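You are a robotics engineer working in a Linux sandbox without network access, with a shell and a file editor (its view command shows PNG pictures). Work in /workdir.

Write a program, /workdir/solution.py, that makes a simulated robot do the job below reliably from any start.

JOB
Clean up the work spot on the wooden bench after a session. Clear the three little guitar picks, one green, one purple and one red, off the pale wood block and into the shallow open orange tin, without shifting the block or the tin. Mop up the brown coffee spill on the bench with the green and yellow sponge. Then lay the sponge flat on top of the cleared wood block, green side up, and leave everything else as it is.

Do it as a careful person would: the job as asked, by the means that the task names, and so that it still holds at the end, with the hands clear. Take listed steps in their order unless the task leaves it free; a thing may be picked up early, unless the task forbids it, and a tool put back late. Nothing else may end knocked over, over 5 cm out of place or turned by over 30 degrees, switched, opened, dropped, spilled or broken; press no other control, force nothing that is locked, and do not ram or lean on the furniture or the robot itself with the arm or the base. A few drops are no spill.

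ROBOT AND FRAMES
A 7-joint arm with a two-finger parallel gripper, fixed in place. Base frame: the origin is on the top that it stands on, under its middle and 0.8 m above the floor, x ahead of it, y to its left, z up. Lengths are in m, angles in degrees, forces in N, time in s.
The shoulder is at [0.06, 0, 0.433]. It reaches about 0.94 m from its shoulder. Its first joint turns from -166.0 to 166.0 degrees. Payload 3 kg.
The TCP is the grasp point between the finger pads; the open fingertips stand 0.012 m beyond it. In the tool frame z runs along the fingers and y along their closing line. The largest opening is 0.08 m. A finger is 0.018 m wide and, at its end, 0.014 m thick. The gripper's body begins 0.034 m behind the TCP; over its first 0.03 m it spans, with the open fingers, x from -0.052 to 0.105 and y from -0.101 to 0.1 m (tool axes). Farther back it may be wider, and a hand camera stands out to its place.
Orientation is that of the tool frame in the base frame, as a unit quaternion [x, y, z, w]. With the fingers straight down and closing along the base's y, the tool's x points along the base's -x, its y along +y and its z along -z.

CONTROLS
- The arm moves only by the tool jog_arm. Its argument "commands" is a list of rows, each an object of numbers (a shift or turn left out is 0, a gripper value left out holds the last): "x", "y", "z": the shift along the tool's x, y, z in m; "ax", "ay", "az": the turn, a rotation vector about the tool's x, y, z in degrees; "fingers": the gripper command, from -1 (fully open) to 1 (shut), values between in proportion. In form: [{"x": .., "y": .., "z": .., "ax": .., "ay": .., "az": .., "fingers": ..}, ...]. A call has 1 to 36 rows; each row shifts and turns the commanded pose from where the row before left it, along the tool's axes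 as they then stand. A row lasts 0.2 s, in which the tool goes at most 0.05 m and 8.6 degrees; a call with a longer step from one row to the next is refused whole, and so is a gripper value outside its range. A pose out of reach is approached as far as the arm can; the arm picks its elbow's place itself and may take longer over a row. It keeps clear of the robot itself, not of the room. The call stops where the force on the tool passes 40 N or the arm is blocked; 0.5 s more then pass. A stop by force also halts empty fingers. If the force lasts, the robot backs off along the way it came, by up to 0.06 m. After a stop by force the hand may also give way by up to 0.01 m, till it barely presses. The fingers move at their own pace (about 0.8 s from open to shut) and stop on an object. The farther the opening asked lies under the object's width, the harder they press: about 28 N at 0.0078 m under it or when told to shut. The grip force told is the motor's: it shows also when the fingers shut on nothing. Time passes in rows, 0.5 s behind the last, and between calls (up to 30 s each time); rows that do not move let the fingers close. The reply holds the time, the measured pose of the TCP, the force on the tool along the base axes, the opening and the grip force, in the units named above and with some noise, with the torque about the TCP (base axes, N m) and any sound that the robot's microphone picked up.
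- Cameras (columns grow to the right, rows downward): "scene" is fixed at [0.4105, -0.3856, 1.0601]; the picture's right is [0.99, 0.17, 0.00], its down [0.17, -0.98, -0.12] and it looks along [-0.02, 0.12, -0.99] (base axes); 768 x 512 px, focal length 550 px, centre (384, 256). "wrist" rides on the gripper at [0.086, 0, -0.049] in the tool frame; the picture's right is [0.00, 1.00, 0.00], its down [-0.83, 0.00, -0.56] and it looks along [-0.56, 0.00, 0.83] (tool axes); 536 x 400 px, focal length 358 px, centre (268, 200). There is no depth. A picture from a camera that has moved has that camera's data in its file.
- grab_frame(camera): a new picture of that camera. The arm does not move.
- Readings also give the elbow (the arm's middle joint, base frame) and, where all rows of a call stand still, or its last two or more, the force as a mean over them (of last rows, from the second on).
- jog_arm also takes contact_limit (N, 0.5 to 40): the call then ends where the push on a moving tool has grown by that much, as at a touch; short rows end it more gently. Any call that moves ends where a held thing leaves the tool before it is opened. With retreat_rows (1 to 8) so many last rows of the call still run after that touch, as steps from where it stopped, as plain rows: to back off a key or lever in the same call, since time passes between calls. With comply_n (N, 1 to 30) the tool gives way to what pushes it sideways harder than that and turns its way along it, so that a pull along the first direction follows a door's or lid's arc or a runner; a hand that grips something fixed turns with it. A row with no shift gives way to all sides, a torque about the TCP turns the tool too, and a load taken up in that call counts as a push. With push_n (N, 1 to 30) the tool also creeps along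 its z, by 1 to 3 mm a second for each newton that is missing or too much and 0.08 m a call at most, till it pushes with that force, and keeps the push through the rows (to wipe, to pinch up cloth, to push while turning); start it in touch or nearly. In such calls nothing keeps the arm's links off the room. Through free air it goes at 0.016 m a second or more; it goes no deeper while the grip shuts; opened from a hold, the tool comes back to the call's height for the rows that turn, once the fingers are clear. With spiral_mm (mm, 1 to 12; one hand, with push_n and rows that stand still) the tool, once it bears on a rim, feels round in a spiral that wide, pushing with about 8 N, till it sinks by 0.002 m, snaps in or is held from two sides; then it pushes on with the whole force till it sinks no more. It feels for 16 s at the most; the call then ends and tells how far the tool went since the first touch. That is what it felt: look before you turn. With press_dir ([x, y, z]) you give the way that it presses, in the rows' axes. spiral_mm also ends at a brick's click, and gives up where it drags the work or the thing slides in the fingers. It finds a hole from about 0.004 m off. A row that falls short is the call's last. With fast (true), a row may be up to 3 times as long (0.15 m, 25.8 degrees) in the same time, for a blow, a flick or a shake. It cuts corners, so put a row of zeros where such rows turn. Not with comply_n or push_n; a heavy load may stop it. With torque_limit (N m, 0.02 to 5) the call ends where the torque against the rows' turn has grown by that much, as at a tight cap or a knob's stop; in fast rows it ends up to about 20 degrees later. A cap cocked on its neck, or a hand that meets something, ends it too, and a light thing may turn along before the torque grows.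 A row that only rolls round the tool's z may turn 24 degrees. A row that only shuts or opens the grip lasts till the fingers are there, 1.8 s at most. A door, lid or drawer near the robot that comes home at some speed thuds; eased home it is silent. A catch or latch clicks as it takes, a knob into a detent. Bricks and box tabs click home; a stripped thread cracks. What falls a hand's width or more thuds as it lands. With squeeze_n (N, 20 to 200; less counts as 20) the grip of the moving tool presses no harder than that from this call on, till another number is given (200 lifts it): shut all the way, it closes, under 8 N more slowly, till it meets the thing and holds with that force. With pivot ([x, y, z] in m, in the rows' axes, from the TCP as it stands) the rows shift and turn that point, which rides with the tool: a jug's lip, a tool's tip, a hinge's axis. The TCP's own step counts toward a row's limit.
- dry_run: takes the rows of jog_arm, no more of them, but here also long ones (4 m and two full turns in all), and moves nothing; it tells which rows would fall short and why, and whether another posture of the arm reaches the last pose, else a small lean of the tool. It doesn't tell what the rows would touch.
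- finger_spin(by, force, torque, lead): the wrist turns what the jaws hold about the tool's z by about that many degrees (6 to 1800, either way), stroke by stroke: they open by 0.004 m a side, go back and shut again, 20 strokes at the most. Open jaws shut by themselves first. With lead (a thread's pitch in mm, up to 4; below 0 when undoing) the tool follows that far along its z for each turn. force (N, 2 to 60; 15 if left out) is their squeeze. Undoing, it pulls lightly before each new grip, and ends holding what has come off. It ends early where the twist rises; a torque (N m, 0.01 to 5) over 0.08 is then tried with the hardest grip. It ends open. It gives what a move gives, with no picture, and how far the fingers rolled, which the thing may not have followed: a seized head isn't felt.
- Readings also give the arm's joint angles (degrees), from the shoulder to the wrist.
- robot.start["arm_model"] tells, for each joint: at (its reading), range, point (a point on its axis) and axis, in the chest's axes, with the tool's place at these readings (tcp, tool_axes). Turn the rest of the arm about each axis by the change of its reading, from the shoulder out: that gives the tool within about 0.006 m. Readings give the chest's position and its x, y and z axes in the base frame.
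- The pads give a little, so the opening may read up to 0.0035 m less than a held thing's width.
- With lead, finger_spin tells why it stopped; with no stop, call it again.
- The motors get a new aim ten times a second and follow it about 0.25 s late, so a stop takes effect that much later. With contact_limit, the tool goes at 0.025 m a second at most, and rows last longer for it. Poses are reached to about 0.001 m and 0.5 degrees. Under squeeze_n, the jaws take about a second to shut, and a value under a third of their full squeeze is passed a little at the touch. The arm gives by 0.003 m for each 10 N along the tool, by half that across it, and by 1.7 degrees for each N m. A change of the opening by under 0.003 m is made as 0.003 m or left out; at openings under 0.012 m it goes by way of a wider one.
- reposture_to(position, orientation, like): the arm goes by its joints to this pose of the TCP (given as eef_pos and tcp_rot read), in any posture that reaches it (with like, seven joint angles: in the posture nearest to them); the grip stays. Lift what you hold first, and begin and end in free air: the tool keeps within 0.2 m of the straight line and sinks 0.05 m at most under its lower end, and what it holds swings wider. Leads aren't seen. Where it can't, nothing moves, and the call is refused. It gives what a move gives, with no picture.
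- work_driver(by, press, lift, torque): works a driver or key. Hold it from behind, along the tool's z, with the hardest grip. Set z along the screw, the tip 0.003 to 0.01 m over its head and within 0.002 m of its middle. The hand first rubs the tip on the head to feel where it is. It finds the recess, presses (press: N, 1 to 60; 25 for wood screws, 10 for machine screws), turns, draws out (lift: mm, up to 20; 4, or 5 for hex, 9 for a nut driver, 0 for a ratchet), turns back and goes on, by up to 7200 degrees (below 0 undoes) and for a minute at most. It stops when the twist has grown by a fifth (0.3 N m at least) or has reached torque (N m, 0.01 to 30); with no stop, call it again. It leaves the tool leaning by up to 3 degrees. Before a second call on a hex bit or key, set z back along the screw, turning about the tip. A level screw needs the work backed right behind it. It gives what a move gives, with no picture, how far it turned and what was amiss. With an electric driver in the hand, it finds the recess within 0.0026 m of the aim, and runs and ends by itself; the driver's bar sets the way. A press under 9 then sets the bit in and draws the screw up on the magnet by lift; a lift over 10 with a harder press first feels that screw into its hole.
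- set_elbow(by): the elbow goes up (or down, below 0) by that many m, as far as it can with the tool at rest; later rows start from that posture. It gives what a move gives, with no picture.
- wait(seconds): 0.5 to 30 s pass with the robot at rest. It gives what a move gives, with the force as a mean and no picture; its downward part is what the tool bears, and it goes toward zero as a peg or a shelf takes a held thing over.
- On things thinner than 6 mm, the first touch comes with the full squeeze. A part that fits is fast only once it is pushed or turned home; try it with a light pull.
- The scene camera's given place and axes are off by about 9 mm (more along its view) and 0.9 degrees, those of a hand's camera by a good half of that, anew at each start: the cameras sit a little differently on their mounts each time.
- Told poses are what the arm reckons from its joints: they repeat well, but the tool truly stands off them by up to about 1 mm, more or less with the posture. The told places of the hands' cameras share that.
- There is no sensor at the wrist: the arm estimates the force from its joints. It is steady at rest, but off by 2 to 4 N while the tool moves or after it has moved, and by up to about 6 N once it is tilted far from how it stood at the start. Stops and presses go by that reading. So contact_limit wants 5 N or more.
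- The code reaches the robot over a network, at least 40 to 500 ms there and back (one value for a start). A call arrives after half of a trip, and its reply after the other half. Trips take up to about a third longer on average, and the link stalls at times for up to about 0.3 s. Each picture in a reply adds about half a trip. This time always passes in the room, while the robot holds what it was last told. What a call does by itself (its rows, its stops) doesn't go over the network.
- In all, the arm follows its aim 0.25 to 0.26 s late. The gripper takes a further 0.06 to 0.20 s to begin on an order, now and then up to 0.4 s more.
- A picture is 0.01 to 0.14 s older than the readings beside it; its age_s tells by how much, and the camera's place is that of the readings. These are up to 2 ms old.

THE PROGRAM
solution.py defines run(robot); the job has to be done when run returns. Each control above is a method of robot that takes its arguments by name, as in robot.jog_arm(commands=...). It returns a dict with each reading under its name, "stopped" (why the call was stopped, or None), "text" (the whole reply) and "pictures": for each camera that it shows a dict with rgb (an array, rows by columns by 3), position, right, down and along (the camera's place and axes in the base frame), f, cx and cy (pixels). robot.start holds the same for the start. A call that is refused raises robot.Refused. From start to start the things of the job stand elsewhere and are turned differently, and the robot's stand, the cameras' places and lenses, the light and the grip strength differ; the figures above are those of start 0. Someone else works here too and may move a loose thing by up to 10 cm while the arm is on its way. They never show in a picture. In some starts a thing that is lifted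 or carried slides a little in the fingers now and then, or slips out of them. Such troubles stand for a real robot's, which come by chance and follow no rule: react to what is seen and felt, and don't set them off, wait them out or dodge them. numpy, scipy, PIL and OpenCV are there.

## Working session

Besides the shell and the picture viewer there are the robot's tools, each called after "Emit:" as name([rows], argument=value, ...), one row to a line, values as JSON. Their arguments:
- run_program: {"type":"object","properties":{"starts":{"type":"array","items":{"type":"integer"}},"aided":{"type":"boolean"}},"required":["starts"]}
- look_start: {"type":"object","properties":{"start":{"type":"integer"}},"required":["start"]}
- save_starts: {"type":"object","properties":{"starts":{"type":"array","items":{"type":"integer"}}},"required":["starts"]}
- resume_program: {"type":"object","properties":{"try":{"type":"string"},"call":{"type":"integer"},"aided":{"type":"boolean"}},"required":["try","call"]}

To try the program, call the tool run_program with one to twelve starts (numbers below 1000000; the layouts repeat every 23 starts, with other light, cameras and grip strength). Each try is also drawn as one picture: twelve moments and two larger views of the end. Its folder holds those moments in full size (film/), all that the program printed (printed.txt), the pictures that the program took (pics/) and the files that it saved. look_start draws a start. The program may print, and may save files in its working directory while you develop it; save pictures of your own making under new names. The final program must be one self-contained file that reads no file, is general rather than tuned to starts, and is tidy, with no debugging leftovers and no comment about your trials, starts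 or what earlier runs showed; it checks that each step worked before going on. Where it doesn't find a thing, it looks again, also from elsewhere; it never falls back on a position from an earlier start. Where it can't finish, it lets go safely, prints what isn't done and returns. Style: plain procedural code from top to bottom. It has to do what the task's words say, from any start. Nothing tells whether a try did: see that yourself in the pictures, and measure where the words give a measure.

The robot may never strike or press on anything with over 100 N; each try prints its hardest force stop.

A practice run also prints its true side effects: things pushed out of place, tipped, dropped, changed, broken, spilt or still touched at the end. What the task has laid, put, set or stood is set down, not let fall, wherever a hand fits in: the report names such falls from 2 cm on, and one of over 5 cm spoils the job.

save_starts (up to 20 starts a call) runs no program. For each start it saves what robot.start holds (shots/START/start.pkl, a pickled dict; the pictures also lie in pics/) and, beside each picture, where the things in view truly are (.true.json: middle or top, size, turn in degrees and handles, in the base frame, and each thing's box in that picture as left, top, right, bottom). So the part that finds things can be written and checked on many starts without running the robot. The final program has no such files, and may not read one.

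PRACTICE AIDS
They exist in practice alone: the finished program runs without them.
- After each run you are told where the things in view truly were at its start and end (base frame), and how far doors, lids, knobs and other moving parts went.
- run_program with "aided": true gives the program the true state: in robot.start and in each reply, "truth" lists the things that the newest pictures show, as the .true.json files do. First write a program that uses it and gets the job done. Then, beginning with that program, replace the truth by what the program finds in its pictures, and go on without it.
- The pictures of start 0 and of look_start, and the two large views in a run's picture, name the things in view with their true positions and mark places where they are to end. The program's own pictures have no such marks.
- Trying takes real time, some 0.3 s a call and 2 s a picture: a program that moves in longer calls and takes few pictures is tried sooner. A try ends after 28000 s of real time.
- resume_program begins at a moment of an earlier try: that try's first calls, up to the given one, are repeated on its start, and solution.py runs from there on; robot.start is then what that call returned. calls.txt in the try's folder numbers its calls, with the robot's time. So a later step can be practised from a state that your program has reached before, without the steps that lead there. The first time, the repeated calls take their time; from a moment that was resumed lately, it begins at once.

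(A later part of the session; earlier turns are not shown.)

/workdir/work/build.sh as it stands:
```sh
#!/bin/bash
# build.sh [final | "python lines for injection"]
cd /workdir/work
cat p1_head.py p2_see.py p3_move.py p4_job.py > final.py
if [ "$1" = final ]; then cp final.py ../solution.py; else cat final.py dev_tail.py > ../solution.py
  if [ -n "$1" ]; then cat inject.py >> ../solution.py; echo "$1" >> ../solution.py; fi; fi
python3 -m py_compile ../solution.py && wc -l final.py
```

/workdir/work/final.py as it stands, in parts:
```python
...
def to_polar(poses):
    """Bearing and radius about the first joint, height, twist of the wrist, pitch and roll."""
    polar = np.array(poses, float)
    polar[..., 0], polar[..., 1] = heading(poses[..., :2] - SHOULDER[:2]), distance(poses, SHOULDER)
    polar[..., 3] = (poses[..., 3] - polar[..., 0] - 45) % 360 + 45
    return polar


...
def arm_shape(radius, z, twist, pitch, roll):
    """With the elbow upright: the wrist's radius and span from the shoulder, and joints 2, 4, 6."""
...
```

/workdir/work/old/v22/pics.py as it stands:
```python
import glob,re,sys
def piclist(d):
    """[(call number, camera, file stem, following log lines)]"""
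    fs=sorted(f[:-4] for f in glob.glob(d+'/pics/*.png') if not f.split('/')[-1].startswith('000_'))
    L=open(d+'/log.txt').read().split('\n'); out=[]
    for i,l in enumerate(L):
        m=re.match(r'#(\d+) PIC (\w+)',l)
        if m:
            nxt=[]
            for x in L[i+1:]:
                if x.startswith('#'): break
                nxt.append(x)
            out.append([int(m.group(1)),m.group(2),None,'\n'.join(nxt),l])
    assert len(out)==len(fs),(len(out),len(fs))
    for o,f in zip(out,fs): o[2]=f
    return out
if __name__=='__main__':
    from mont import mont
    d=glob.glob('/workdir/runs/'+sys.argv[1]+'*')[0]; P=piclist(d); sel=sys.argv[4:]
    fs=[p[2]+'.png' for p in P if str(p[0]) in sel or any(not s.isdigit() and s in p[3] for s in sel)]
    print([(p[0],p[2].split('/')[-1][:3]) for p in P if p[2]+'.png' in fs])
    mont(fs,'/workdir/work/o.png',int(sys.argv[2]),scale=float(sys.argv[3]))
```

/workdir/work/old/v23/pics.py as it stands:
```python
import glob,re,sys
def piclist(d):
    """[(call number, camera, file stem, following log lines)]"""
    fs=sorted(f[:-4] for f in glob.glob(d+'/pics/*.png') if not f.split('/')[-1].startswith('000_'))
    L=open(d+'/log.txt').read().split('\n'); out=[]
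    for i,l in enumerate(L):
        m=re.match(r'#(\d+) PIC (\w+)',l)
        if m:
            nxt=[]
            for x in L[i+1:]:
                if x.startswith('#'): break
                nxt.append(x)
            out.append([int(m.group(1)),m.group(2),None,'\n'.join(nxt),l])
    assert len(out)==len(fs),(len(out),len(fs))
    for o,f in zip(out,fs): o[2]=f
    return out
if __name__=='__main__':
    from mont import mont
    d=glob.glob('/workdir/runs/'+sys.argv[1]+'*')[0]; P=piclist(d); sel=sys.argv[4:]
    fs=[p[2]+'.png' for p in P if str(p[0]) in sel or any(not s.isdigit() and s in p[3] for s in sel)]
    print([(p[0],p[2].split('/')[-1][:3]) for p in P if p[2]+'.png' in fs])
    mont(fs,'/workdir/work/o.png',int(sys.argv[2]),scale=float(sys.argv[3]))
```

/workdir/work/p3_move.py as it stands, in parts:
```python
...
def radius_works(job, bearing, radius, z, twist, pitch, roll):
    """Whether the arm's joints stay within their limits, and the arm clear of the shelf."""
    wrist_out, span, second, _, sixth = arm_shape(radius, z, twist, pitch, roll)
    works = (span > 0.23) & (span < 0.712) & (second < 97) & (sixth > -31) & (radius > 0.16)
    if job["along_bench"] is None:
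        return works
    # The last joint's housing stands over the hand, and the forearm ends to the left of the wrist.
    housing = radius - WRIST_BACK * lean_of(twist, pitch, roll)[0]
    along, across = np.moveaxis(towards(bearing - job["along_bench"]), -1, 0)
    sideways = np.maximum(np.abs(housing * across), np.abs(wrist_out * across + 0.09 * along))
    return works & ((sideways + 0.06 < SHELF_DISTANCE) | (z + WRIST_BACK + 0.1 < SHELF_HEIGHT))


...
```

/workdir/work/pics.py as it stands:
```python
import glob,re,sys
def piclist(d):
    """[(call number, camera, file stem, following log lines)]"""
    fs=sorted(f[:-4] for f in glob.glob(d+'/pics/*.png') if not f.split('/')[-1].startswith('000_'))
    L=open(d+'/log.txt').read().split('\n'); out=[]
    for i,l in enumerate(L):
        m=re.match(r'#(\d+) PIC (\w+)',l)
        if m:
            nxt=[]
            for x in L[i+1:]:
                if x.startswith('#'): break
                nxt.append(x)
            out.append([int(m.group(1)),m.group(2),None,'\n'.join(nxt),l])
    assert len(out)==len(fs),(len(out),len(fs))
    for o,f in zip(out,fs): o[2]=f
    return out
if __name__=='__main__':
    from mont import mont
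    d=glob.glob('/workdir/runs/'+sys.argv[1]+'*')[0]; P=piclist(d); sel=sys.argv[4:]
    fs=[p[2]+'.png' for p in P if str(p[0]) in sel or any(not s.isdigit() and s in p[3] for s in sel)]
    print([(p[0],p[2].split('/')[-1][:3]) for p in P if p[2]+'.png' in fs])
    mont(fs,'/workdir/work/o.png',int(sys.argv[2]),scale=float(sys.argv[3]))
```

```bash
cd /workdir/work; python3 - <<'E'
import glob,re,numpy as np
R=[]
for f in glob.glob('../runs/0*/log.txt'):
    for l in open(f):
        m=re.search(r'\[(-?[\d.]+), (-?[\d.]+), (-?[\d.]+)\] y(-?\d+) p(-?\d+).* q (\[[^\]]*\])(.*)',l)
        if m:
            x,y,z=map(float,m.groups()[:3]); r=np.hypot(x-.06,y)
            if r<.215 : R.append((round(r,3),z,m.group(4),m.group(5),m.group(6),f[8:20],l.split()[0],'push' in l,m.group(7)[:70]))
R.sort()
print(len(R))
for r in R[:45]: print(r)
print()
for r in R:
    if 'blocked' in r[-1]: print(r)
E
grep -h "near the robot" ../runs/0*/log.txt | cut -c1-250
```

```text
28
(np.float64(0.182), 0.0238, '0', '-12', '[-2, 42, -11, 170, -16, -20, -177]', '043_start225', '#249', True, " stopped in row 11: the arm was blocked (arm near the robot's body); t")
(np.float64(0.187), 0.0226, '0', '-12', '[2, 42, -12, 169, -18, -19, -171]', '042_start225', '#211', True, " stopped in row 8: the arm was blocked (arm near the robot's body); th")
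(np.float64(0.191), 0.022, '-0', '-12', '[3, 42, -12, 168, -20, -19, -168]', '042_start225', '#213', True, " stopped in row 9: the arm was blocked (arm near the robot's body); th")
(np.float64(0.191), 0.0221, '0', '-12', '[2, 42, -12, 168, -19, -19, -170]', '042_start225', '#212', True, " stopped in row 9: the arm was blocked (arm near the robot's body); th")
(np.float64(0.21), 0.0552, '-30', '-12', '[-25, 31, 5, 171, 4, -10, -173]', '041_start225', '#406', False, '   ')
(np.float64(0.211), 0.0188, '-30', '-12', '[-23, 41, 2, 166, -2, -15, -170]', '015_start18/', '#176', True, '   ')
(np.float64(0.211), 0.0198, '-30', '-12', '[-22, 40, 1, 167, -4, -15, -167]', '041_start225', '#408', True, '   ')
(np.float64(0.212), 0.017, '-30', '-12', '[-21, 41, -1, 166, -8, -15, -164]', '016_start18/', '#179', True, '   ')
(np.float64(0.212), 0.0183, '-30', '-12', '[-24, 41, 4, 166, 4, -15, -173]', '016_start18/', '#177', True, '   ')
(np.float64(0.212), 0.0197, '-30', '-12', '[-21, 41, -2, 166, -10, -15, -163]', '041_start225', '#409', True, '   ')
(np.float64(0.212), 0.0199, '-30', '-12', '[-20, 41, -4, 166, -16, -15, -158]', '041_start225', '#410', True, '   ')
(np.float64(0.212), 0.0213, '0', '-12', '[-6, 41, -9, 166, -12, -15, -182]', '043_start225', '#250', True, '   ')
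(np.float64(0.212), 0.0533, '-0', '-12', '[-5, 32, -11, 170, -14, -10, -182]', '043_start225', '#252', False, '   ')
(np.float64(0.212), 0.0535, '-30', '-12', '[-21, 32, -4, 170, -17, -11, -157]', '041_start225', '#411', False, '   ')
(np.float64(0.212), 0.0543, '-30', '-12', '[-26, 31, 8, 170, 11, -10, -180]', '016_start18/', '#175', False, '   ')
(np.float64(0.213), 0.0176, '-30', '-12', '[-22, 41, 2, 166, -2, -15, -168]', '016_start18/', '#178', True, '   ')
(np.float64(0.213), 0.0182, '-30', '-12', '[-20, 41, -3, 166, -13, -15, -160]', '015_start18/', '#178', True, '   ')
(np.float64(0.213), 0.0229, '-30', '-12', '[-24, 40, 5, 167, 5, -14, -174]', '015_start18/', '#175', False, ' stopped in row 11: the force on the tool changed by as much as was as')
(np.float64(0.213), 0.024, '-30', '-12', '[-24, 39, 4, 167, 2, -14, -173]', '041_start225', '#407', False, ' stopped in row 11: the force on the tool changed by as much as was as')
(np.float64(0.213), 0.0254, '0', '-12', '[-4, 40, -13, 166, -20, -15, -176]', '043_start225', '#248', False, ' stopped in row 11: the force on the tool changed by as much as was as')
(np.float64(0.213), 0.0502, '-30', '-12', '[-22, 32, 0, 170, -10, -11, -163]', '016_start18/', '#180', False, '   ')
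(np.float64(0.213), 0.0533, '-30', '-12', '[-22, 31, -2, 170, -15, -10, -160]', '015_start18/', '#179', False, '   ')
(np.float64(0.213), 0.055, '-30', '-12', '[-26, 31, 6, 171, 5, -10, -175]', '015_start18/', '#174', False, '   ')
(np.float64(0.213), 0.055, '0', '-11', '[-5, 32, -13, 170, -20, -11, -178]', '043_start225', '#247', False, '   ')
(np.float64(0.213), 0.0563, '-0', '-12', '[0, 31, -12, 170, -23, -9, -168]', '042_start225', '#214', False, '   ')
(np.float64(0.214), 0.018, '-30', '-12', '[-22, 41, 0, 166, -8, -15, -165]', '015_start18/', '#177', True, '   ')
(np.float64(0.214), 0.0205, '-0', '-12', '[-6, 41, -10, 166, -13, -15, -182]', '043_start225', '#251', True, '   ')
(np.float64(0.214), 0.0232, '-30', '-12', '[-25, 40, 7, 166, 10, -14, -179]', '016_start18/', '#176', False, ' stopped in row 11: the force on the tool changed by as much as was as')

(np.float64(0.182), 0.0238, '0', '-12', '[-2, 42, -11, 170, -16, -20, -177]', '043_start225', '#249', True, " stopped in row 11: the arm was blocked (arm near the robot's body); t")
(np.float64(0.187), 0.0226, '0', '-12', '[2, 42, -12, 169, -18, -19, -171]', '042_start225', '#211', True, " stopped in row 8: the arm was blocked (arm near the robot's body); th")
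(np.float64(0.191), 0.022, '-0', '-12', '[3, 42, -12, 168, -20, -19, -168]', '042_start225', '#213', True, " stopped in row 9: the arm was blocked (arm near the robot's body); th")
(np.float64(0.191), 0.0221, '0', '-12', '[2, 42, -12, 168, -19, -19, -170]', '042_start225', '#212', True, " stopped in row 9: the arm was blocked (arm near the robot's body); th")
#211 jog_ 33  push pres t289.3 [0.2446, -0.0303, 0.0226] y0 p-12 F [-0.5, -0.7, 2.2] op 0.0351 g 9.1 q [2, 42, -12, 169, -18, -19, -171] stopped in row 8: the arm was blocked (arm near the robot's body); the  
#212 jog_ 35  push pres t291.7 [0.2493, -0.0275, 0.0221] y0 p-12 F [-1.5, -0.6, 2.6] op 0.0351 g 9.0 q [2, 42, -12, 168, -19, -19, -170] stopped in row 9: the arm was blocked (arm near the robot's body); the  
#213 jog_ 35  push pres t294.1 [0.2494, -0.0273, 0.022] y-0 p-12 F [0.1, -1.4, 3.2] op 0.0351 g 9.1 q [3, 42, -12, 168, -20, -19, -168] stopped in row 9: the arm was blocked (arm near the robot's body); the  
#249 jog_ 30  push pres t341.3 [0.2374, -0.0425, 0.0238] y0 p-12 F [0.7, -0.1, 2.6] op 0.0351 g 8.9 q [-2, 42, -11, 170, -16, -20, -177] stopped in row 11: the arm was blocked (arm near the robot's body); th  
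```

```bash
cd /workdir/work; cat lv.py; python3 - <<'E'
exec(open('final.py').read())
import glob,re
R=[]
for f in glob.glob('../runs/0*/log.txt'):
    for l in open(f):
        m=re.search(r'\[(-?[\d.]+), (-?[\d.]+), (-?[\d.]+)\] y(-?\d+) p(-?\d+).* q (\[[^\]]*\])(.*)',l)
        if m:
            x,y,z,yaw,p=map(float,m.groups()[:5])
            b,r,z,t,p,ro=to_polar(np.array([x,y,z,yaw,p,0]))
            wo,span,s,fo,si=arm_shape(r,z,t,p,0)
            if wo<.185 and z<.15: R.append((round(wo,3),round(span,3),round(r,3),z,round(t),p,m.group(6),f[8:20],l.split()[0],m.group(7)[:60]))
R.sort()
print(len(R))
for r in R[:40]: print(*r)
import collections
print(collections.Counter(int(re.search(r'start(\d+)',r[7]).group(1))%23 for r in R if r[0]<.17))
E
```

```text
import sys,pickle,json,glob
exec(open('/workdir/work/final.py').read())
from PIL import Image
from pics import piclist
def loadview(stem,mount=None):
    j=json.load(open(stem+'.json')); j['rgb']=np.array(Image.open(stem+'.png').convert('RGB')); v=make_view(j)
    return (remount(v,mount) if mount is not None and 'wrist' in stem else v),j['rgb']
def rundir(n): return glob.glob('/workdir/runs/'+n+'*')[0]
def runjob(d): return pickle.load(open(d+'/job.pkl','rb'))
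433
0.139 0.234 0.182 0.0238 373 -12.0 [-2, 42, -11, 170, -16, -20, -177] 043_start225 #249  stopped in row 11: the arm was blocked (arm near the robot'
0.144 0.238 0.187 0.0226 369 -12.0 [2, 42, -12, 169, -18, -19, -171] 042_start225 #211  stopped in row 8: the arm was blocked (arm near the robot's
0.148 0.241 0.191 0.022 368 -12.0 [3, 42, -12, 168, -20, -19, -168] 042_start225 #213  stopped in row 9: the arm was blocked (arm near the robot's
0.148 0.241 0.191 0.0221 368 -12.0 [2, 42, -12, 168, -19, -19, -170] 042_start225 #212  stopped in row 9: the arm was blocked (arm near the robot's
0.155 0.24 0.243 0.0427 310 0.0 [52, 39, -1, 169, 0, -28, -130] 033_start101 #96    
0.155 0.259 0.243 0.0185 327 -0.0 [47, 45, 0, 166, -1, -31, -148] 033_start106 #65    
0.155 0.259 0.243 0.0185 328 -0.0 [47, 45, 0, 166, -1, -31, -148] 033_start106 #66    ['mean force: [0.84, 0.14, 2.64]']
0.156 0.24 0.244 0.043 328 -0.0 [47, 39, 0, 169, -1, -28, -148] 033_start106 #67    
0.156 0.24 0.244 0.0435 327 0.0 [48, 39, 0, 169, 0, -28, -148] 033_start106 #64    
0.156 0.24 0.244 0.0436 328 -0.0 [47, 38, 1, 169, 1, -27, -148] 033_start101 #65    
0.156 0.24 0.244 0.0438 310 0.0 [52, 38, -1, 169, -1, -28, -129] 033_start101 #99    
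0.156 0.24 0.244 0.0439 342 -0.0 [50, 38, -2, 169, -2, -28, -160] 032_start113 #132    
0.156 0.241 0.244 0.0424 343 -0.0 [49, 39, -3, 169, -4, -28, -160] 032_start113 #135    
0.156 0.241 0.244 0.0428 342 0.0 [48, 39, 0, 169, 1, -28, -163] 040_start212 #101    
0.156 0.259 0.244 0.019 310 0.0 [52, 45, -1, 166, 0, -31, -129] 033_start101 #97    
0.156 0.259 0.244 0.0191 310 0.0 [52, 45, -1, 166, 0, -31, -129] 033_start101 #98    ['mean force: [-2.06, 0.14, 0.49]']
0.156 0.26 0.244 0.0177 343 -0.0 [49, 45, -2, 166, -4, -31, -160] 032_start113 #133    
0.156 0.26 0.244 0.0178 343 -0.0 [49, 45, -2, 166, -4, -31, -160] 032_start113 #134    ['mean force: [1.82, 0.33, -0.06]']
0.156 0.26 0.244 0.0183 327 0.0 [47, 45, 1, 166, 2, -31, -149] 033_start101 #63    
0.156 0.26 0.244 0.0184 327 -0.0 [47, 45, 1, 166, 1, -30, -149] 033_start101 #64    ['mean force: [-1.05, 0.4, 0.92]']
0.156 0.26 0.244 0.0186 342 0.0 [48, 45, 1, 166, 2, -31, -163] 040_start212 #100    ['mean force: [-1.02, -0.05, 0.08]']
0.156 0.26 0.244 0.0186 342 0.0 [48, 45, 1, 166, 2, -31, -163] 040_start212 #99    
0.157 0.24 0.245 0.0441 342 -0.0 [48, 38, 0, 169, 0, -27, -161] 032_start104 #100    
0.157 0.241 0.245 0.0436 342 0.0 [57, 39, -11, 168, -15, -28, -149] 043_start235 #76    
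0.157 0.241 0.245 0.0437 344 0.0 [43, 39, 5, 169, 7, -28, -170] 032_start113 #72    
0.157 0.261 0.245 0.018 344 -0.0 [43, 45, 5, 165, 7, -31, -171] 032_start113 #71    
0.158 0.241 0.246 0.043 327 0.0 [47, 39, 1, 169, 2, -28, -149] 033_start101 #62    
0.158 0.241 0.246 0.0431 344 -0.0 [42, 39, 6, 169, 8, -28, -171] 032_start113 #70    
0.158 0.241 0.246 0.0435 342 0.0 [48, 38, 0, 169, 1, -28, -162] 032_start104 #97    
0.158 0.26 0.246 0.0191 342 0.0 [48, 45, 0, 166, 0, -31, -162] 032_start104 #98  stopped in row 6: the force on the tool changed by as much 
0.158 0.26 0.246 0.0193 342 -0.0 [48, 45, 0, 166, 0, -30, -162] 032_start104 #99    ['mean force: [0.01, -1.3, 2.6]']
0.158 0.261 0.246 0.0185 342 0.0 [56, 46, -10, 165, -14, -31, -149] 043_start235 #74    
0.158 0.261 0.246 0.0185 342 0.0 [56, 46, -10, 165, -14, -31, -149] 043_start235 #75    ['mean force: [-0.25, -0.17, -0.26]']
0.159 0.243 0.247 0.0428 324 -0.0 [54, 38, -3, 169, -3, -27, -140] 032_start104 #65    
0.159 0.257 0.219 0.0192 302 -12.0 [-43, 44, 13, 167, 2, -20, -139] 022_start111 #163    
0.159 0.258 0.219 0.0185 302 -12.0 [-38, 44, 7, 166, -9, -21, -130] 033_start113 #175    
0.159 0.262 0.247 0.0179 324 -0.0 [53, 45, -2, 165, -4, -30, -141] 032_start104 #63    
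0.16 0.23 0.248 0.0599 343 0.0 [56, 34, -11, 170, -15, -25, -150] 043_start235 #72    
0.16 0.242 0.248 0.0437 322 -0.0 [31, 38, 1, 169, 1, -26, -143] 022_start111 #88    
0.16 0.243 0.248 0.0427 322 0.0 [33, 38, -1, 169, -1, -27, -141] 018_start65/ #88    
Counter({18: 24, 21: 24, 19: 19, 14: 12, 9: 11, 5: 11, 12: 11, 10: 8, 11: 6, 1: 3, 4: 3, 6: 2})
```

```bash
cd /workdir/work; python3 - <<'E'
s=open('p3_move.py').read()
old='''    """Whether the arm's joints stay within their limits, and the arm clear of the shelf."""
    wrist_out, span, second, _, sixth = arm_shape(radius, z, twist, pitch, roll)
    works = (span > 0.23) & (span < 0.712) & (second < 97) & (sixth > -31) & (radius > 0.16)
'''
new='''    """Whether the joints stay within their limits, and the arm clear of its base and the shelf."""
    wrist_out, span, second, _, sixth = arm_shape(radius, z, twist, pitch, roll)
    works = (span > 0.23) & (span < 0.712) & (second < 97) & (sixth > -31)
    works &= (radius > 0.16) & (wrist_out > 0.153)
'''
assert old in s
open('p3_move.py','w').write(s.replace(old,new))
E
./build.sh; cat p2_see.py
```

```text
1731 final.py


# ---------------------------------------------------------------- plane geometry

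def turn2(angle):
    c, s = np.cos(np.radians(angle)), np.sin(np.radians(angle))
    return np.array([[c, -s], [s, c]])


def towards(angle):
    return np.stack([np.cos(np.radians(angle)), np.sin(np.radians(angle))], -1)


def heading(vector):
    return np.degrees(np.arctan2(vector[..., 1], vector[..., 0]))


def distance(one, other):
    return np.linalg.norm(np.asarray(one)[..., :2] - np.asarray(other)[..., :2], axis=-1)


def wrap(angle, period=360.0):
    return (angle + period / 2) % period - period / 2


def at_height(points, z):
    points = np.asarray(points, float)
    return np.concatenate([points[..., :2], np.full(points.shape[:-1] + (1,), z)], -1)


def in_frame(thing, points):
    """Points in the axes of a thing, which is a dict with its middle "xy" and its "yaw"."""
    return (np.asarray(points)[..., :2] - thing["xy"]) @ turn2(thing["yaw"])


def from_frame(thing, points):
    return np.asarray(points) @ turn2(thing["yaw"]).T + thing["xy"]


def corners(thing, size, margin=0.0):
    half = np.array(size[:2]) / 2 + margin
    return from_frame(thing, np.array([(-1, -1), (1, -1), (1, 1), (-1, 1)]) * half)


def outside(thing, size, points):
    """How far points lie outside a thing's rectangle; below 0 within it."""
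    return (np.abs(in_frame(thing, points)) - np.array(size[:2]) / 2).max(-1)


def grid(*axes):
    return np.stack(np.meshgrid(*axes), -1).reshape(-1, len(axes))


def box_points(*ranges, spacing=0.017):
    return grid(*(np.linspace(low, high, int(np.ceil((high - low) / spacing)) + 1)
                  for low, high in ranges))


def sides_of(outline):
    """A convex, anticlockwise outline's outward normals and its sides' distances from 0."""
    sides = np.roll(outline, -1, 0) - outline
    normals = np.stack([sides[:, 1], -sides[:, 0]], 1) / np.linalg.norm(sides, axis=1)[:, None]
    return normals, (normals * outline).sum(1)


def outside_outline(outline, points):
    normals, distances = sides_of(outline)
    return (np.asarray(points)[..., :2] @ normals.T - distances).max(-1)


def points_within(outline, margin):
    points = box_points(*zip(outline.min(0) - margin, outline.max(0) + margin), spacing=0.004)
    return points[outside_outline(outline, points) < margin]


def area_of(outline):
    return cv2.contourArea(np.float32(outline * 1000)) / 1e6


def middle_of(outline):
    moments = cv2.moments(np.float32(outline * 1000))
    return np.array([moments["m10"], moments["m01"]]) / max(moments["m00"], 1e-9) / 1000


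# ---------------------------------------------------------------- pictures

def make_view(picture):
    """A picture as tint (two log colour ratios) and log brightness, with its camera."""
    logs = np.log(cv2.GaussianBlur(np.float32(picture["rgb"]), (0, 0), 0.9) + 4)
    tint = np.dstack([logs[..., 0] - logs[..., 1], logs[..., 1] - logs[..., 2]])
    light = logs.mean(2)
    woody = (np.linalg.norm(tint - WOOD_TINT, axis=2) < 0.17) & (light > 3.0)
    wood = np.median(tint[woody], 0) if woody.mean() > 0.05 else WOOD_TINT
    eye = np.array(picture["position"], float)
    axes = np.array([picture["right"], picture["down"], picture["along"]], float)
    return {"tint": np.float32(tint - wood), "light": light, "shown": np.ones(light.shape, bool),
            "told": (eye, axes), "eye": eye, "axes": axes, "f": picture["f"],
            "centre": np.array([picture["cx"], picture["cy"]]) - 0.5}


def remount(view, mount):
    """The view with its camera shifted (m) and turned (rad) in the camera's own axes."""
    eye, axes = view["told"]
    return dict(view, eye=eye + mount[:3] @ axes,
                axes=Rotation.from_rotvec(mount[3:]).as_matrix() @ axes)


def to_pixels(view, points):
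    local = (np.asarray(points) - view["eye"]) @ view["axes"].T
    return view["centre"] + view["f"] * local[..., :2] / np.maximum(local[..., 2:], 1e-3)


def to_plane(view, pixels, z):
    rays = at_height((np.asarray(pixels, float) - view["centre"]) / view["f"], 1.0) @ view["axes"]
    return view["eye"][:2] + rays[..., :2] * (z - view["eye"][2]) / np.minimum(rays[..., 2:], -1e-3)


def sample(view, image, points):
    """The image's values where the points show in it; 0 for points beyond its borders."""
    pixels = np.clip(np.round(to_pixels(view, points)), -1, 9999).astype(int)
    rows, columns = image.shape[:2]
    inside = (pixels >= 0).all(-1) & (pixels < (columns, rows)).all(-1)
    values = image[np.clip(pixels[..., 1], 0, rows - 1), np.clip(pixels[..., 0], 0, columns - 1)]
    values[~inside] = 0
    return values


def top_down(view, image, frame, z, half, step):
    """The image as seen from above, on the level z around a frame; rows run along its y."""
    count = 2 * int(round(half / step)) + 1
    cells = np.float32([(0, 0), (1, 0), (1, 1), (0, 1)]) * 10 + count // 2
    pixels = to_pixels(view, at_height(from_frame(frame, (cells - count // 2) * step), z))
    warp = cv2.getPerspectiveTransform(cells, np.float32(pixels))
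    return cv2.warpPerspective(np.float32(image), warp, (count, count),
                               flags=cv2.INTER_LINEAR | cv2.WARP_INVERSE_MAP)


def steepness(image):
    return np.sqrt(sum(cv2.Sobel(image, cv2.CV_32F, *way, scale=1 / 8) ** 2
                       for way in ((1, 0), (0, 1))).sum(2))


def ring_around(view, outline, gap, z):
    """The points in sight that lie on the level z, by the gap outside an outline."""
    spokes = outline - middle_of(outline)
    spokes /= np.linalg.norm(spokes, axis=1, keepdims=True).clip(0.005)
    ring = at_height(outline + gap * spokes, z)
    return ring[sample(view, view["shown"], ring)]


def patches(view, mask, z, least_area, gap=3):
    """The mask's patches with their outlines on the level z; "cut" if partly out of sight."""
    mask = mask & view["shown"]
    joined = cv2.morphologyEx(np.uint8(mask), cv2.MORPH_CLOSE, np.ones((gap, gap)))
    inner = ndimage.binary_erosion(view["shown"], iterations=gap)
    found = []
    for contour in cv2.findContours(joined, cv2.RETR_EXTERNAL, cv2.CHAIN_APPROX_NONE)[0]:
        outline = to_plane(view, contour[:, 0], z)
        own = inner[contour[:, 0, 1], contour[:, 0, 0]]
        if own.sum() < 8 or area_of(outline) < least_area:
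            continue
        inside = cv2.drawContours(np.zeros_like(joined), [contour], 0, 1, -1) > 0
        # The light's colour changes along the bench, so a tint is taken against what is around.
        around = sample(view, view["tint"], ring_around(view, outline, 0.025, z))
        around = np.vstack([around[np.linalg.norm(around, axis=1) < 0.6], (0, 0)])
        tint = np.median(view["tint"][inside & mask], 0) - np.median(around, 0)
        middle, sides, yaw = cv2.minAreaRect(np.float32(outline * 1000))
        found.append({"xy": np.array(middle) / 1000, "yaw": yaw, "length": max(sides) / 1000,
                      "area": area_of(outline), "outline": outline, "border": contour[own, 0],
                      "cut": not own.all(), "tint": tint})
    return found


def bare_wood(view):
    """The mask of the large, even areas of bench or floor."""
    image = cv2.GaussianBlur(np.dstack([view["tint"], view["light"] * 0.3]), (0, 0), 1.6)
    even = (steepness(image) < 0.016) & (np.linalg.norm(image[..., :2], axis=2) < 0.3)
    labels, _ = ndimage.label(ndimage.binary_opening(even & view["shown"], np.ones((5, 5))))
    sizes = np.bincount(labels.ravel())
    tints = [np.bincount(labels.ravel(), image[..., part].ravel()) / sizes for part in (0, 1)]
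    woody = (sizes > 2500) & (np.hypot(*tints) < 0.14) | (sizes > 20000)
    return ndimage.binary_closing(woody[labels] & (labels > 0), np.ones((7, 7)))


# ---------------------------------------------------------------- finding things in a picture

def fit_silhouette(view, patch, size, low, high):
    """The pose of a box whose part between two levels shows as the patch."""
    pixels = patch["border"][::max(1, len(patch["border"]) // 150)]
    layers = np.array([to_plane(view, pixels, z) for z in np.linspace(low, high, 3)])
    grain = max(0.001, np.linalg.norm(at_height(patch["xy"], high) - view["eye"]) / view["f"])

    def misses(guess):
        return outside({"xy": guess[:2] * grain, "yaw": guess[2]}, size, layers).min(0) / grain

    middle = middle_of(layers[1]) / grain
    fit = min((least_squares(misses, [*middle, patch["yaw"] + turn], loss="soft_l1", max_nfev=40)
               for turn in (0, 90)), key=lambda fit: fit.cost)
    filled = min(1.0, patch["area"] / (0.9 * size[0] * size[1]))
    return {"xy": fit.x[:2] * grain, "yaw": fit.x[2], "z": high - size[2], "cut": patch["cut"],
            "misfit": np.mean(np.abs(fit.fun)) + (1 if patch["cut"] else 8) * (1 - filled)}


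def best_fit(fits):
    good = [fit for fit in fits if fit["misfit"] < 3]
    return min(good, key=lambda fit: fit["misfit"], default=None)


def see_sponge(view):
    """The sponge by its green face, on the bench or on the block."""
    red, yellow = view["tint"].transpose(2, 0, 1)
    fits = []
    for top in (SPONGE[2], SPONGE[2] + BLOCK[2]):
        for patch in patches(view, (red < -0.36) & (yellow > -0.35), top, 0.002):
            teal = patch["tint"][1] < -0.1
            if not teal and patch["length"] < 0.15:
                fits.append(fit_silhouette(view, patch, SPONGE, top - SCOURER, top))
    return best_fit(fits)


def is_orange(red, yellow):
    """Whether a tint is neither red nor brown; sheen and shade change the tin's a good deal."""
    return max(-0.085, red - 0.73) < yellow < (red if red > 0.55 else red - 0.2)


def see_tin(view):
    red, yellow = view["tint"].transpose(2, 0, 1)
    fits = []
    for reddish in ((red > 0.2) & (yellow > -0.35), (red > 0.24) & (yellow < red - 0.08)):
        for patch in patches(view, reddish, TIN[2], 0.003):
            if is_orange(*patch["tint"]) and patch["length"] < 0.15:
                fits.append(fit_silhouette(view, patch, TIN, 0.0, TIN[2]))
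    return best_fit(fits)


def tin_is_in_place(view, tin):
    """Whether the view is redder just within the tin's edges than just outside them."""
    rings = []
    for margin, z in ((-0.006, TIN[2]), (0.006, TIN[2]), (0.006, 0.0)):
        ends = corners(tin, TIN, margin)
        rings.append(at_height(np.linspace(ends, np.roll(ends, 1, 0), 16)[2:-2], z))
    within, *beyond = sample(view, view["tint"][..., 0], rings)
    redder = (within - np.min(beyond, 0) > 0.12)[sample(view, view["shown"], rings).all(0)]
    return len(redder) > 8 and redder.mean() > 0.8


def see_spill(view):
    """The brown, dark, puddle-sized patch with bare wood around it."""
    red, yellow = view["tint"].transpose(2, 0, 1)
    brown = (red > 0.08) & (yellow > 0.1) & (red + yellow > 0.33)
    brown &= (yellow > red - 0.15) | (view["light"] < 2.9)
    bare, tin = bare_wood(view), see_tin(view)
    best, best_score = None, 0.0
    for patch in patches(view, brown, 0.0, 0.001, gap=9):
        redness, yellowness = patch["tint"]
        coffee = 0.24 < redness < 0.62 and yellowness >= max(redness - 0.26, 0.66 - redness)
        in_tin = tin is not None and outside(tin, TIN, patch["xy"]) < 0
        if not coffee or in_tin or patch["length"] > 0.13:
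            continue
        ring = ring_around(view, patch["outline"], 0.016, 0.0)
        if len(ring) < 20:
            continue
        around = np.mean(sample(view, bare, ring))
        darker = (np.median(sample(view, view["light"], ring))
                  - np.median(sample(view, view["light"], at_height(patch["outline"], 0.0))))
        if around > 0.55 and darker > 0.2 and around * patch["area"] > best_score:
            hull = cv2.convexHull(np.float32(patch["outline"]))[:, 0].astype(float)
            best, best_score = dict(patch, outline=hull, z=0.0), around * patch["area"]
    return best


def see_clean(view, spill, places):
    """For each place in the spill: whether it shows as no browner than the wood around it."""
    span = np.arange(-spill["length"], spill["length"], 0.002)
    ring, points = at_height(spill["xy"] + grid(span, span), 0.0), at_height(places, 0.0)
    apart = outside_outline(spill["outline"], ring)
    ring = ring[sample(view, view["shown"], ring) & (apart > 0.008) & (apart < 0.03)]
    image = cv2.GaussianBlur(np.dstack([view["tint"], view["light"]]), (0, 0), 2)
    wood = sample(view, image, ring)
    wood = wood[np.linalg.norm(wood[:, :2], axis=1) < 0.25]
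    if len(wood) < 50:
        return np.zeros(len(places), bool)
    red, yellow, light = sample(view, image, points).T
    browner = red + yellow > np.percentile(wood[:, :2].sum(1), 85) + 0.12
    return sample(view, view["shown"], points) & ~(browner & (light < np.median(wood[:, 2])))


def even_regions(view, limit):
    """Labels of the areas of even tint, each grown up to the steepest change around it."""
    tint = cv2.GaussianBlur(view["tint"], (0, 0), 0.9)
    labels, _ = ndimage.label(ndimage.binary_opening(steepness(tint) < limit, np.ones((2, 2))))
    _, nearest = ndimage.distance_transform_edt(labels == 0, return_indices=True)
    grown, numbers = labels[tuple(nearest)], np.arange(labels.max() + 1)
    means = np.stack([ndimage.mean(tint[..., part], labels, numbers) for part in (0, 1)], 1)
    for _ in range(3):
        for shift in ((0, 1), (1, 0), (0, -1), (-1, 0)):
            other = np.roll(grown, shift, (0, 1))
            rows, columns = np.nonzero((other != grown) & (labels == 0))
            own, near = (np.linalg.norm(tint[rows, columns] - means[choice[rows, columns]], axis=1)
                         for choice in (grown, other))
            better = rows[near < own], columns[near < own]
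            grown[better] = other[better]
    return grown, np.bincount(labels.ravel()), means


def pick_colour(tint):
    hue = heading(tint) % 360
    if np.linalg.norm(tint) < 0.16 or 0 < hue < 135:
        return None
    return "green" if hue < 245 else "purple" if hue < 291 else "red"


def fit_pick(view, pixels):
    """A pick's outline fitted to a region's border: its place, and its height by its size."""
    level = BLOCK[2] + PICK_THICKNESS / 2
    points = to_plane(view, pixels, level)
    middle, drop = middle_of(points), view["eye"][2] - level
    flank = (middle - view["eye"][:2]) * PICK_THICKNESS / drop / 2
    normals, distances = sides_of(PICK_OUTLINE)

    def misses(guess):
        turned = normals @ turn2(guess[2]).T
        return ((points - middle - guess[:2] / 1000) @ turned.T - np.abs(turned @ flank)
                - distances * guess[3]).max(1) * 1000

    scale = np.sqrt(area_of(points) / area_of(PICK_OUTLINE))
    guesses = [np.array([0, 0, yaw, scale]) for yaw in range(0, 360, 10)]
    guesses.sort(key=lambda guess: np.std(misses(guess)))
    fit = min((least_squares(misses, guess, loss="cauchy", f_scale=0.3, x_scale=[1, 1, 5, 0.05],
                             max_nfev=25) for guess in guesses[:4]), key=lambda fit: fit.cost)
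    scale = max(fit.x[3], 0.1)
    return {"pixel": to_pixels(view, at_height(middle + fit.x[:2] / 1000, level)), "yaw": fit.x[2],
            "z": view["eye"][2] - drop / scale, "misfit": np.mean(np.abs(fit.fun)) / scale}


def border_pixels(region):
    """Evenly spaced points on the outer edge of a mask's outermost pixels."""
    filled = np.uint8(ndimage.binary_fill_holes(region))
    fine = cv2.resize(filled, None, fx=4, fy=4, interpolation=cv2.INTER_NEAREST)
    border = max(cv2.findContours(fine, cv2.RETR_EXTERNAL, cv2.CHAIN_APPROX_NONE)[0], key=len)
    return (border[::max(1, len(border) // 120), 0] - 1.5) / 4


def see_picks(view, rough=False):
    """The pick-shaped patches of the picks' colours; rough lets less exact shapes pass."""
    found = []
    for limit in (0.022, 0.04, 0.07):
        labels, core_sizes, tints = even_regions(view, limit)
        for label, box in enumerate(ndimage.find_objects(labels), 1):
            colour = pick_colour(tints[label])
            if box is None or colour is None or core_sizes[label] < 8:
                continue
            pixels = border_pixels(labels[box] == label) + (box[1].start, box[0].start)
            points = to_plane(view, pixels, BLOCK[2] / 2)
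            sides = cv2.minAreaRect(np.float32(points * 1000))[1]
            if not (0.00022 < area_of(points) < 0.0016 and max(sides) < 1.6 * min(sides)):
                continue
            ring = middle_of(points) + 0.026 * towards(np.arange(0, 360, 15))
            around = sample(view, view["tint"], at_height(ring, BLOCK[2] / 2))
            on_wood = np.mean(np.linalg.norm(around, axis=1) < 0.2) > 0.4
            if rough and not on_wood:
                continue
            pick = fit_pick(view, pixels)
            if pick["misfit"] < (1.6 if rough else 0.75):
                found.append(dict(pick, colour=colour, on_wood=on_wood))
    picks = []
    for pick in sorted(found, key=lambda pick: pick["misfit"]):
        pick["xy"] = to_plane(view, pick["pixel"], BLOCK[2])
        if all(np.linalg.norm(pick["xy"] - other["xy"]) > 0.008 for other in picks):
            picks.append(pick)
    return picks


def colours_in_tin(view, tin):
    """The picks' colours that show on the tin's floor, where picks may cover each other."""
    half, step = TIN[0] / 2, 0.001
    tint = top_down(view, view["tint"], tin, TIN_FLOOR, half, step)
    inner = top_down(view, view["shown"], tin, TIN_FLOOR, half, step) > 0.99
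    along, across = np.meshgrid(*[np.abs(np.linspace(-half, half, len(tint)))] * 2)
    inner &= (along < TIN[0] / 2 - 0.006) & (across < TIN[1] / 2 - 0.006)
    if not inner.any():
        return set()
    red, yellow = tint.transpose(2, 0, 1)
    redder, yellower = (tint - np.median(tint[inner], 0)).transpose(2, 0, 1)
    masks = {"green": (red < -0.2) & (yellow > -0.2),
             "purple": (yellow < -0.3) & (yellower < -0.25) & (redder < -0.15) & (red > -0.15),
             "red": (yellow < -0.05) & (redder > 0.12) & (redder - yellower > 0.35)}
    return {colour for colour, mask in masks.items()
            if ndimage.binary_opening(mask & inner, np.ones((4, 4))).sum() > 40}


def edge_scores(view, frame, half, step):
    """For each place around the frame: how well the picture shows the block's edges there."""
    length, width, height = BLOCK_FACE
    wood = view["shown"] & (np.linalg.norm(view["tint"], axis=2) < 0.35)
    wood = ndimage.binary_erosion(wood, iterations=3)
    stack = np.dstack([view["tint"] * 1.5, view["light"], wood])
    spots = np.arange(-int(round(half / step)), int(round(half / step)) + 1) * step
    eye = in_frame(frame, view["eye"])
    total = 0.0
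    for z in (height - 0.001, 0.0):
        image = top_down(view, stack, frame, z, half, step)
        valid = cv2.erode(np.float32(image[..., 3] > 0.99), np.ones((3, 3)))
        for axis, reach, side in ((0, length / 2, width), (1, width / 2, length)):
            slope = cv2.Sobel(image[..., :3], cv2.CV_32F, 1 - axis, axis, scale=0.002 / 8 / step)
            slope = np.clip(slope, -0.15, 0.15) * valid[..., None]
            span = (side - 0.008) / 3 / step
            window = (1, int(span) | 1) if axis == 0 else (int(span) | 1, 1)
            line = np.tanh(np.linalg.norm(cv2.blur(slope, window), axis=2) / 0.09)
            for sign in (-1, 1):
                facing = sign * (eye[axis] - spots) > reach if z == 0 else np.ones(len(spots))
                for third in (-1, 0, 1):
                    shift = np.array([sign * reach / step, third * span])
                    shift = shift if axis == 0 else shift[::-1]
                    moved = cv2.warpAffine(line, np.float32([[1, 0, -shift[0]], [0, 1, -shift[1]]]),
                                           line.shape)
                    total = total + moved * (facing[None, :] if axis == 0 else facing[:, None])
    return total, spots


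def fit_block(views, guess, reach, turn, allowed=None):
    """The pose, within reach and turn of the guess, that best fits the edges in the views."""
    best = dict(guess)
    for step, yaw_step in ((0.002, 3.0), (0.001, 1.0)):
        start, best, half = best, dict(best, score=-1.0), reach + BLOCK[0] / 2 + 0.008
        for yaw in start["yaw"] + np.arange(-turn, turn + 0.1, yaw_step):
            frame = {"xy": start["xy"], "yaw": yaw}
            results = [edge_scores(view, frame, half, step) for view in views]
            scores = (sum(result[0] for result in results) / len(views)).ravel()
            places = from_frame(frame, grid(results[0][1], results[0][1]))
            near = np.flatnonzero(np.linalg.norm(places - start["xy"], axis=1) <= reach)
            if allowed is not None:
                near = near[allowed(places[near], yaw)]
            if len(near) and scores[near].max() > best["score"]:
                index = near[np.argmax(scores[near])]
                best = {"xy": places[index], "yaw": yaw, "z": 0.0, "score": scores[index]}
        reach, turn = 0.004, 2.0
    return best
```

Emit:
run_program(starts=[248,271])

```text
start 248: the program ran to its end; ended at 465 s after 302 calls; force stops 0; side effects: none; picture: runs/044_start248/film.png
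truly, at the start (base frame, m): guitar pick middle [0.353, 0.143, 0.046], turned -140.0 degrees; orange pick tin middle [0.108, 0.269, 0.01], turned 39.0 degrees; guitar pick middle [0.382, 0.128, 0.046], turned 0.0 degrees; guitar pick middle [0.408, 0.127, 0.046], turned -109.0 degrees; sponge middle [0.61, 0.037, 0.016]; wood block middle [0.382, 0.13, 0.023], turned 0.0 degrees; egg shaker middle [0.572, 0.15, 0.02], turned 30.0 degrees; metronome tempo weight middle [0.662, 0.255, 0.14], slid to 0.04 (shut 0.0, open 0.075); metronome release switch middle [0.662, 0.229, 0.036], turned to -7.0 degrees (shut -7.0, open 7.0); metronome pendulum middle [0.662, 0.26, 0.047], turned to -0.0 degrees (shut -32.0, open 32.0); metronome middle [0.662, 0.293, 0.11], turned 0.0 degrees; backup drive erase key middle [0.435, 0.332, 0.053], slid to -0.0 (shut 0.0, open 0.002)
truly, at the end (base frame, m): guitar pick middle [0.1, 0.27, 0.006], turned -29.0 degrees; orange pick tin middle [0.108, 0.269, 0.01], turned 38.0 degrees; guitar pick middle [0.099, 0.266, 0.008], turned 15.0 degrees; sponge middle [0.38, 0.128, 0.061]; wood block middle [0.382, 0.13, 0.023], turned 0.0 degrees; backup drive copy key middle [0.365, 0.332, 0.053], slid to -0.0 (shut 0.0, open 0.002); backup drive erase key middle [0.435, 0.332, 0.053], slid to -0.0 (shut 0.0, open 0.002); egg shaker middle [0.572, 0.15, 0.02], turned 30.0 degrees; rechargeable cell middle [0.145, 0.161, 0.006], turned 0.0 degrees; backup drive middle [0.4, 0.39, 0.025], turned 0.0 degrees; metronome tempo weight middle [0.662, 0.255, 0.14], slid to 0.04 (shut 0.0, open 0.075); metronome release switch middle [0.662, 0.229, 0.036], turned to -7.0 degrees (shut -7.0, open 7.0); metronome pendulum middle [0.662, 0.26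, 0.047], turned to -0.0 degrees (shut -32.0, open 32.0); metronome middle [0.662, 0.293, 0.11], turned 0.0 degrees; mug middle [0.14, 0.45, 0.048], turned 40.0 degrees
truly, parts that move: metronome tempo weight slides from 0 (shut) to 75 (open) mm: 40 at the start, 40 to 40 on the way, 40 at the end; metronome release switch turns from -7 (shut) to 7 (open) degrees: -7 at the start, -7 to -7 on the way, -7 at the end; metronome pendulum turns from -32 (shut) to 32 (open) degrees: -0 at the start, -0 to -0 on the way, -0 at the end; backup drive erase key slides from 0 (shut) to 2 (open) mm: -0 at the start, -0 to -0 on the way, -0 at the end; backup drive copy key slides from 0 (shut) to 2 (open) mm: -0 at the start, -0 to -0 on the way, -0 at the end; cell charger refresh key slides from 0 (shut) to 2 (open) mm: -0 at the start, -0 to -0 on the way, -0 at the end; cell tester test key slides from 0 (shut) to 2 (open) mm: -0 at the start, -0 to -0 on the way, -0 at the end; lead tester test key slides from 0 (shut) to 2 (open) mm: -0 at the start, -0 to -0 on the way, -0 at the end
All done.
t 464.6 cpu 33

start 271: the program ran to its end; ended at 316 s after 229 calls; force stops 0; side effects: none; picture: runs/044_start271/film.png
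truly, at the start (base frame, m): guitar pick middle [0.353, 0.143, 0.046], turned -140.0 degrees; orange pick tin middle [0.108, 0.269, 0.01], turned 39.0 degrees; guitar pick middle [0.382, 0.128, 0.046], turned 0.0 degrees; guitar pick middle [0.408, 0.127, 0.046], turned -109.0 degrees; sponge middle [0.61, 0.037, 0.016]; wood block middle [0.382, 0.13, 0.023], turned 0.0 degrees; egg shaker middle [0.572, 0.15, 0.02], turned 30.0 degrees
truly, at the end (base frame, m): guitar pick middle [0.099, 0.267, 0.006], turned -30.0 degrees; orange pick tin middle [0.108, 0.269, 0.01], turned 39.0 degrees; guitar pick middle [0.226, 0.162, 0.001], turned -9.0 degrees; guitar pick middle [0.101, 0.275, 0.005], turned -165.0 degrees; sponge middle [0.61, 0.037, 0.016]; wood block middle [0.383, 0.132, 0.023], turned 0.0 degrees; backup drive copy key middle [0.365, 0.332, 0.053], slid to -0.0 (shut 0.0, open 0.002); rechargeable cell middle [0.145, 0.161, 0.006], turned 0.0 degrees; backup drive erase key middle [0.435, 0.332, 0.053], slid to -0.0 (shut 0.0, open 0.002); rechargeable cell middle [0.109, 0.161, 0.006], turned 0.0 degrees; backup drive middle [0.4, 0.39, 0.025], turned 0.0 degrees; mug middle [0.14, 0.45, 0.048], turned 40.0 degrees; rechargeable cell middle [0.073, 0.161, 0.006], turned 0.0 degrees; rechargeable cell middle [0.037, 0.161, 0.006], turned 0.0 degrees; cell charger refresh key middle [-0.04, 0.366, 0.033], slid to -0.0 (shut 0.0, open 0.002); cell tester middle [-0.058, 0.2, 0.014], turned 0.0 degrees
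truly, parts that move: metronome tempo weight slides from 0 (shut) to 75 (open) mm: 40 at the start, 40 to 40 on the way, 40 at the end; backup drive erase key slides from 0 (shut) to 2 (open) mm: -0 at the start, -0 to -0 on the way, -0 at the end; backup drive copy key slides from 0 (shut) to 2 (open) mm: -0 at the start, -0 to -0 on the way, -0 at the end; metronome release switch turns from -7 (shut) to 7 (open) degrees: -7 at the start, -7 to -7 on the way, -7 at the end; metronome pendulum turns from -32 (shut) to 32 (open) degrees: -0 at the start, -0 to -0 on the way, -0 at the end; cell charger refresh key slides from 0 (shut) to 2 (open) mm: -0 at the start, -0 to -0 on the way, -0 at the end; cell tester test key slides from 0 (shut) to 2 (open) mm: -0 at the start, -0 to -0 on the way, -0 at the end; lead tester test key slides from 0 (shut) to 2 (open) mm: -0 at the start, -0 to -0 on the way, -0 at the end
Stopped, as the fingers can't get at a pick.
Not done, or not seen to be: putting all picks into the tin; mopping up the spill; laying the sponge on the block.
t 316.3 cpu 28
```

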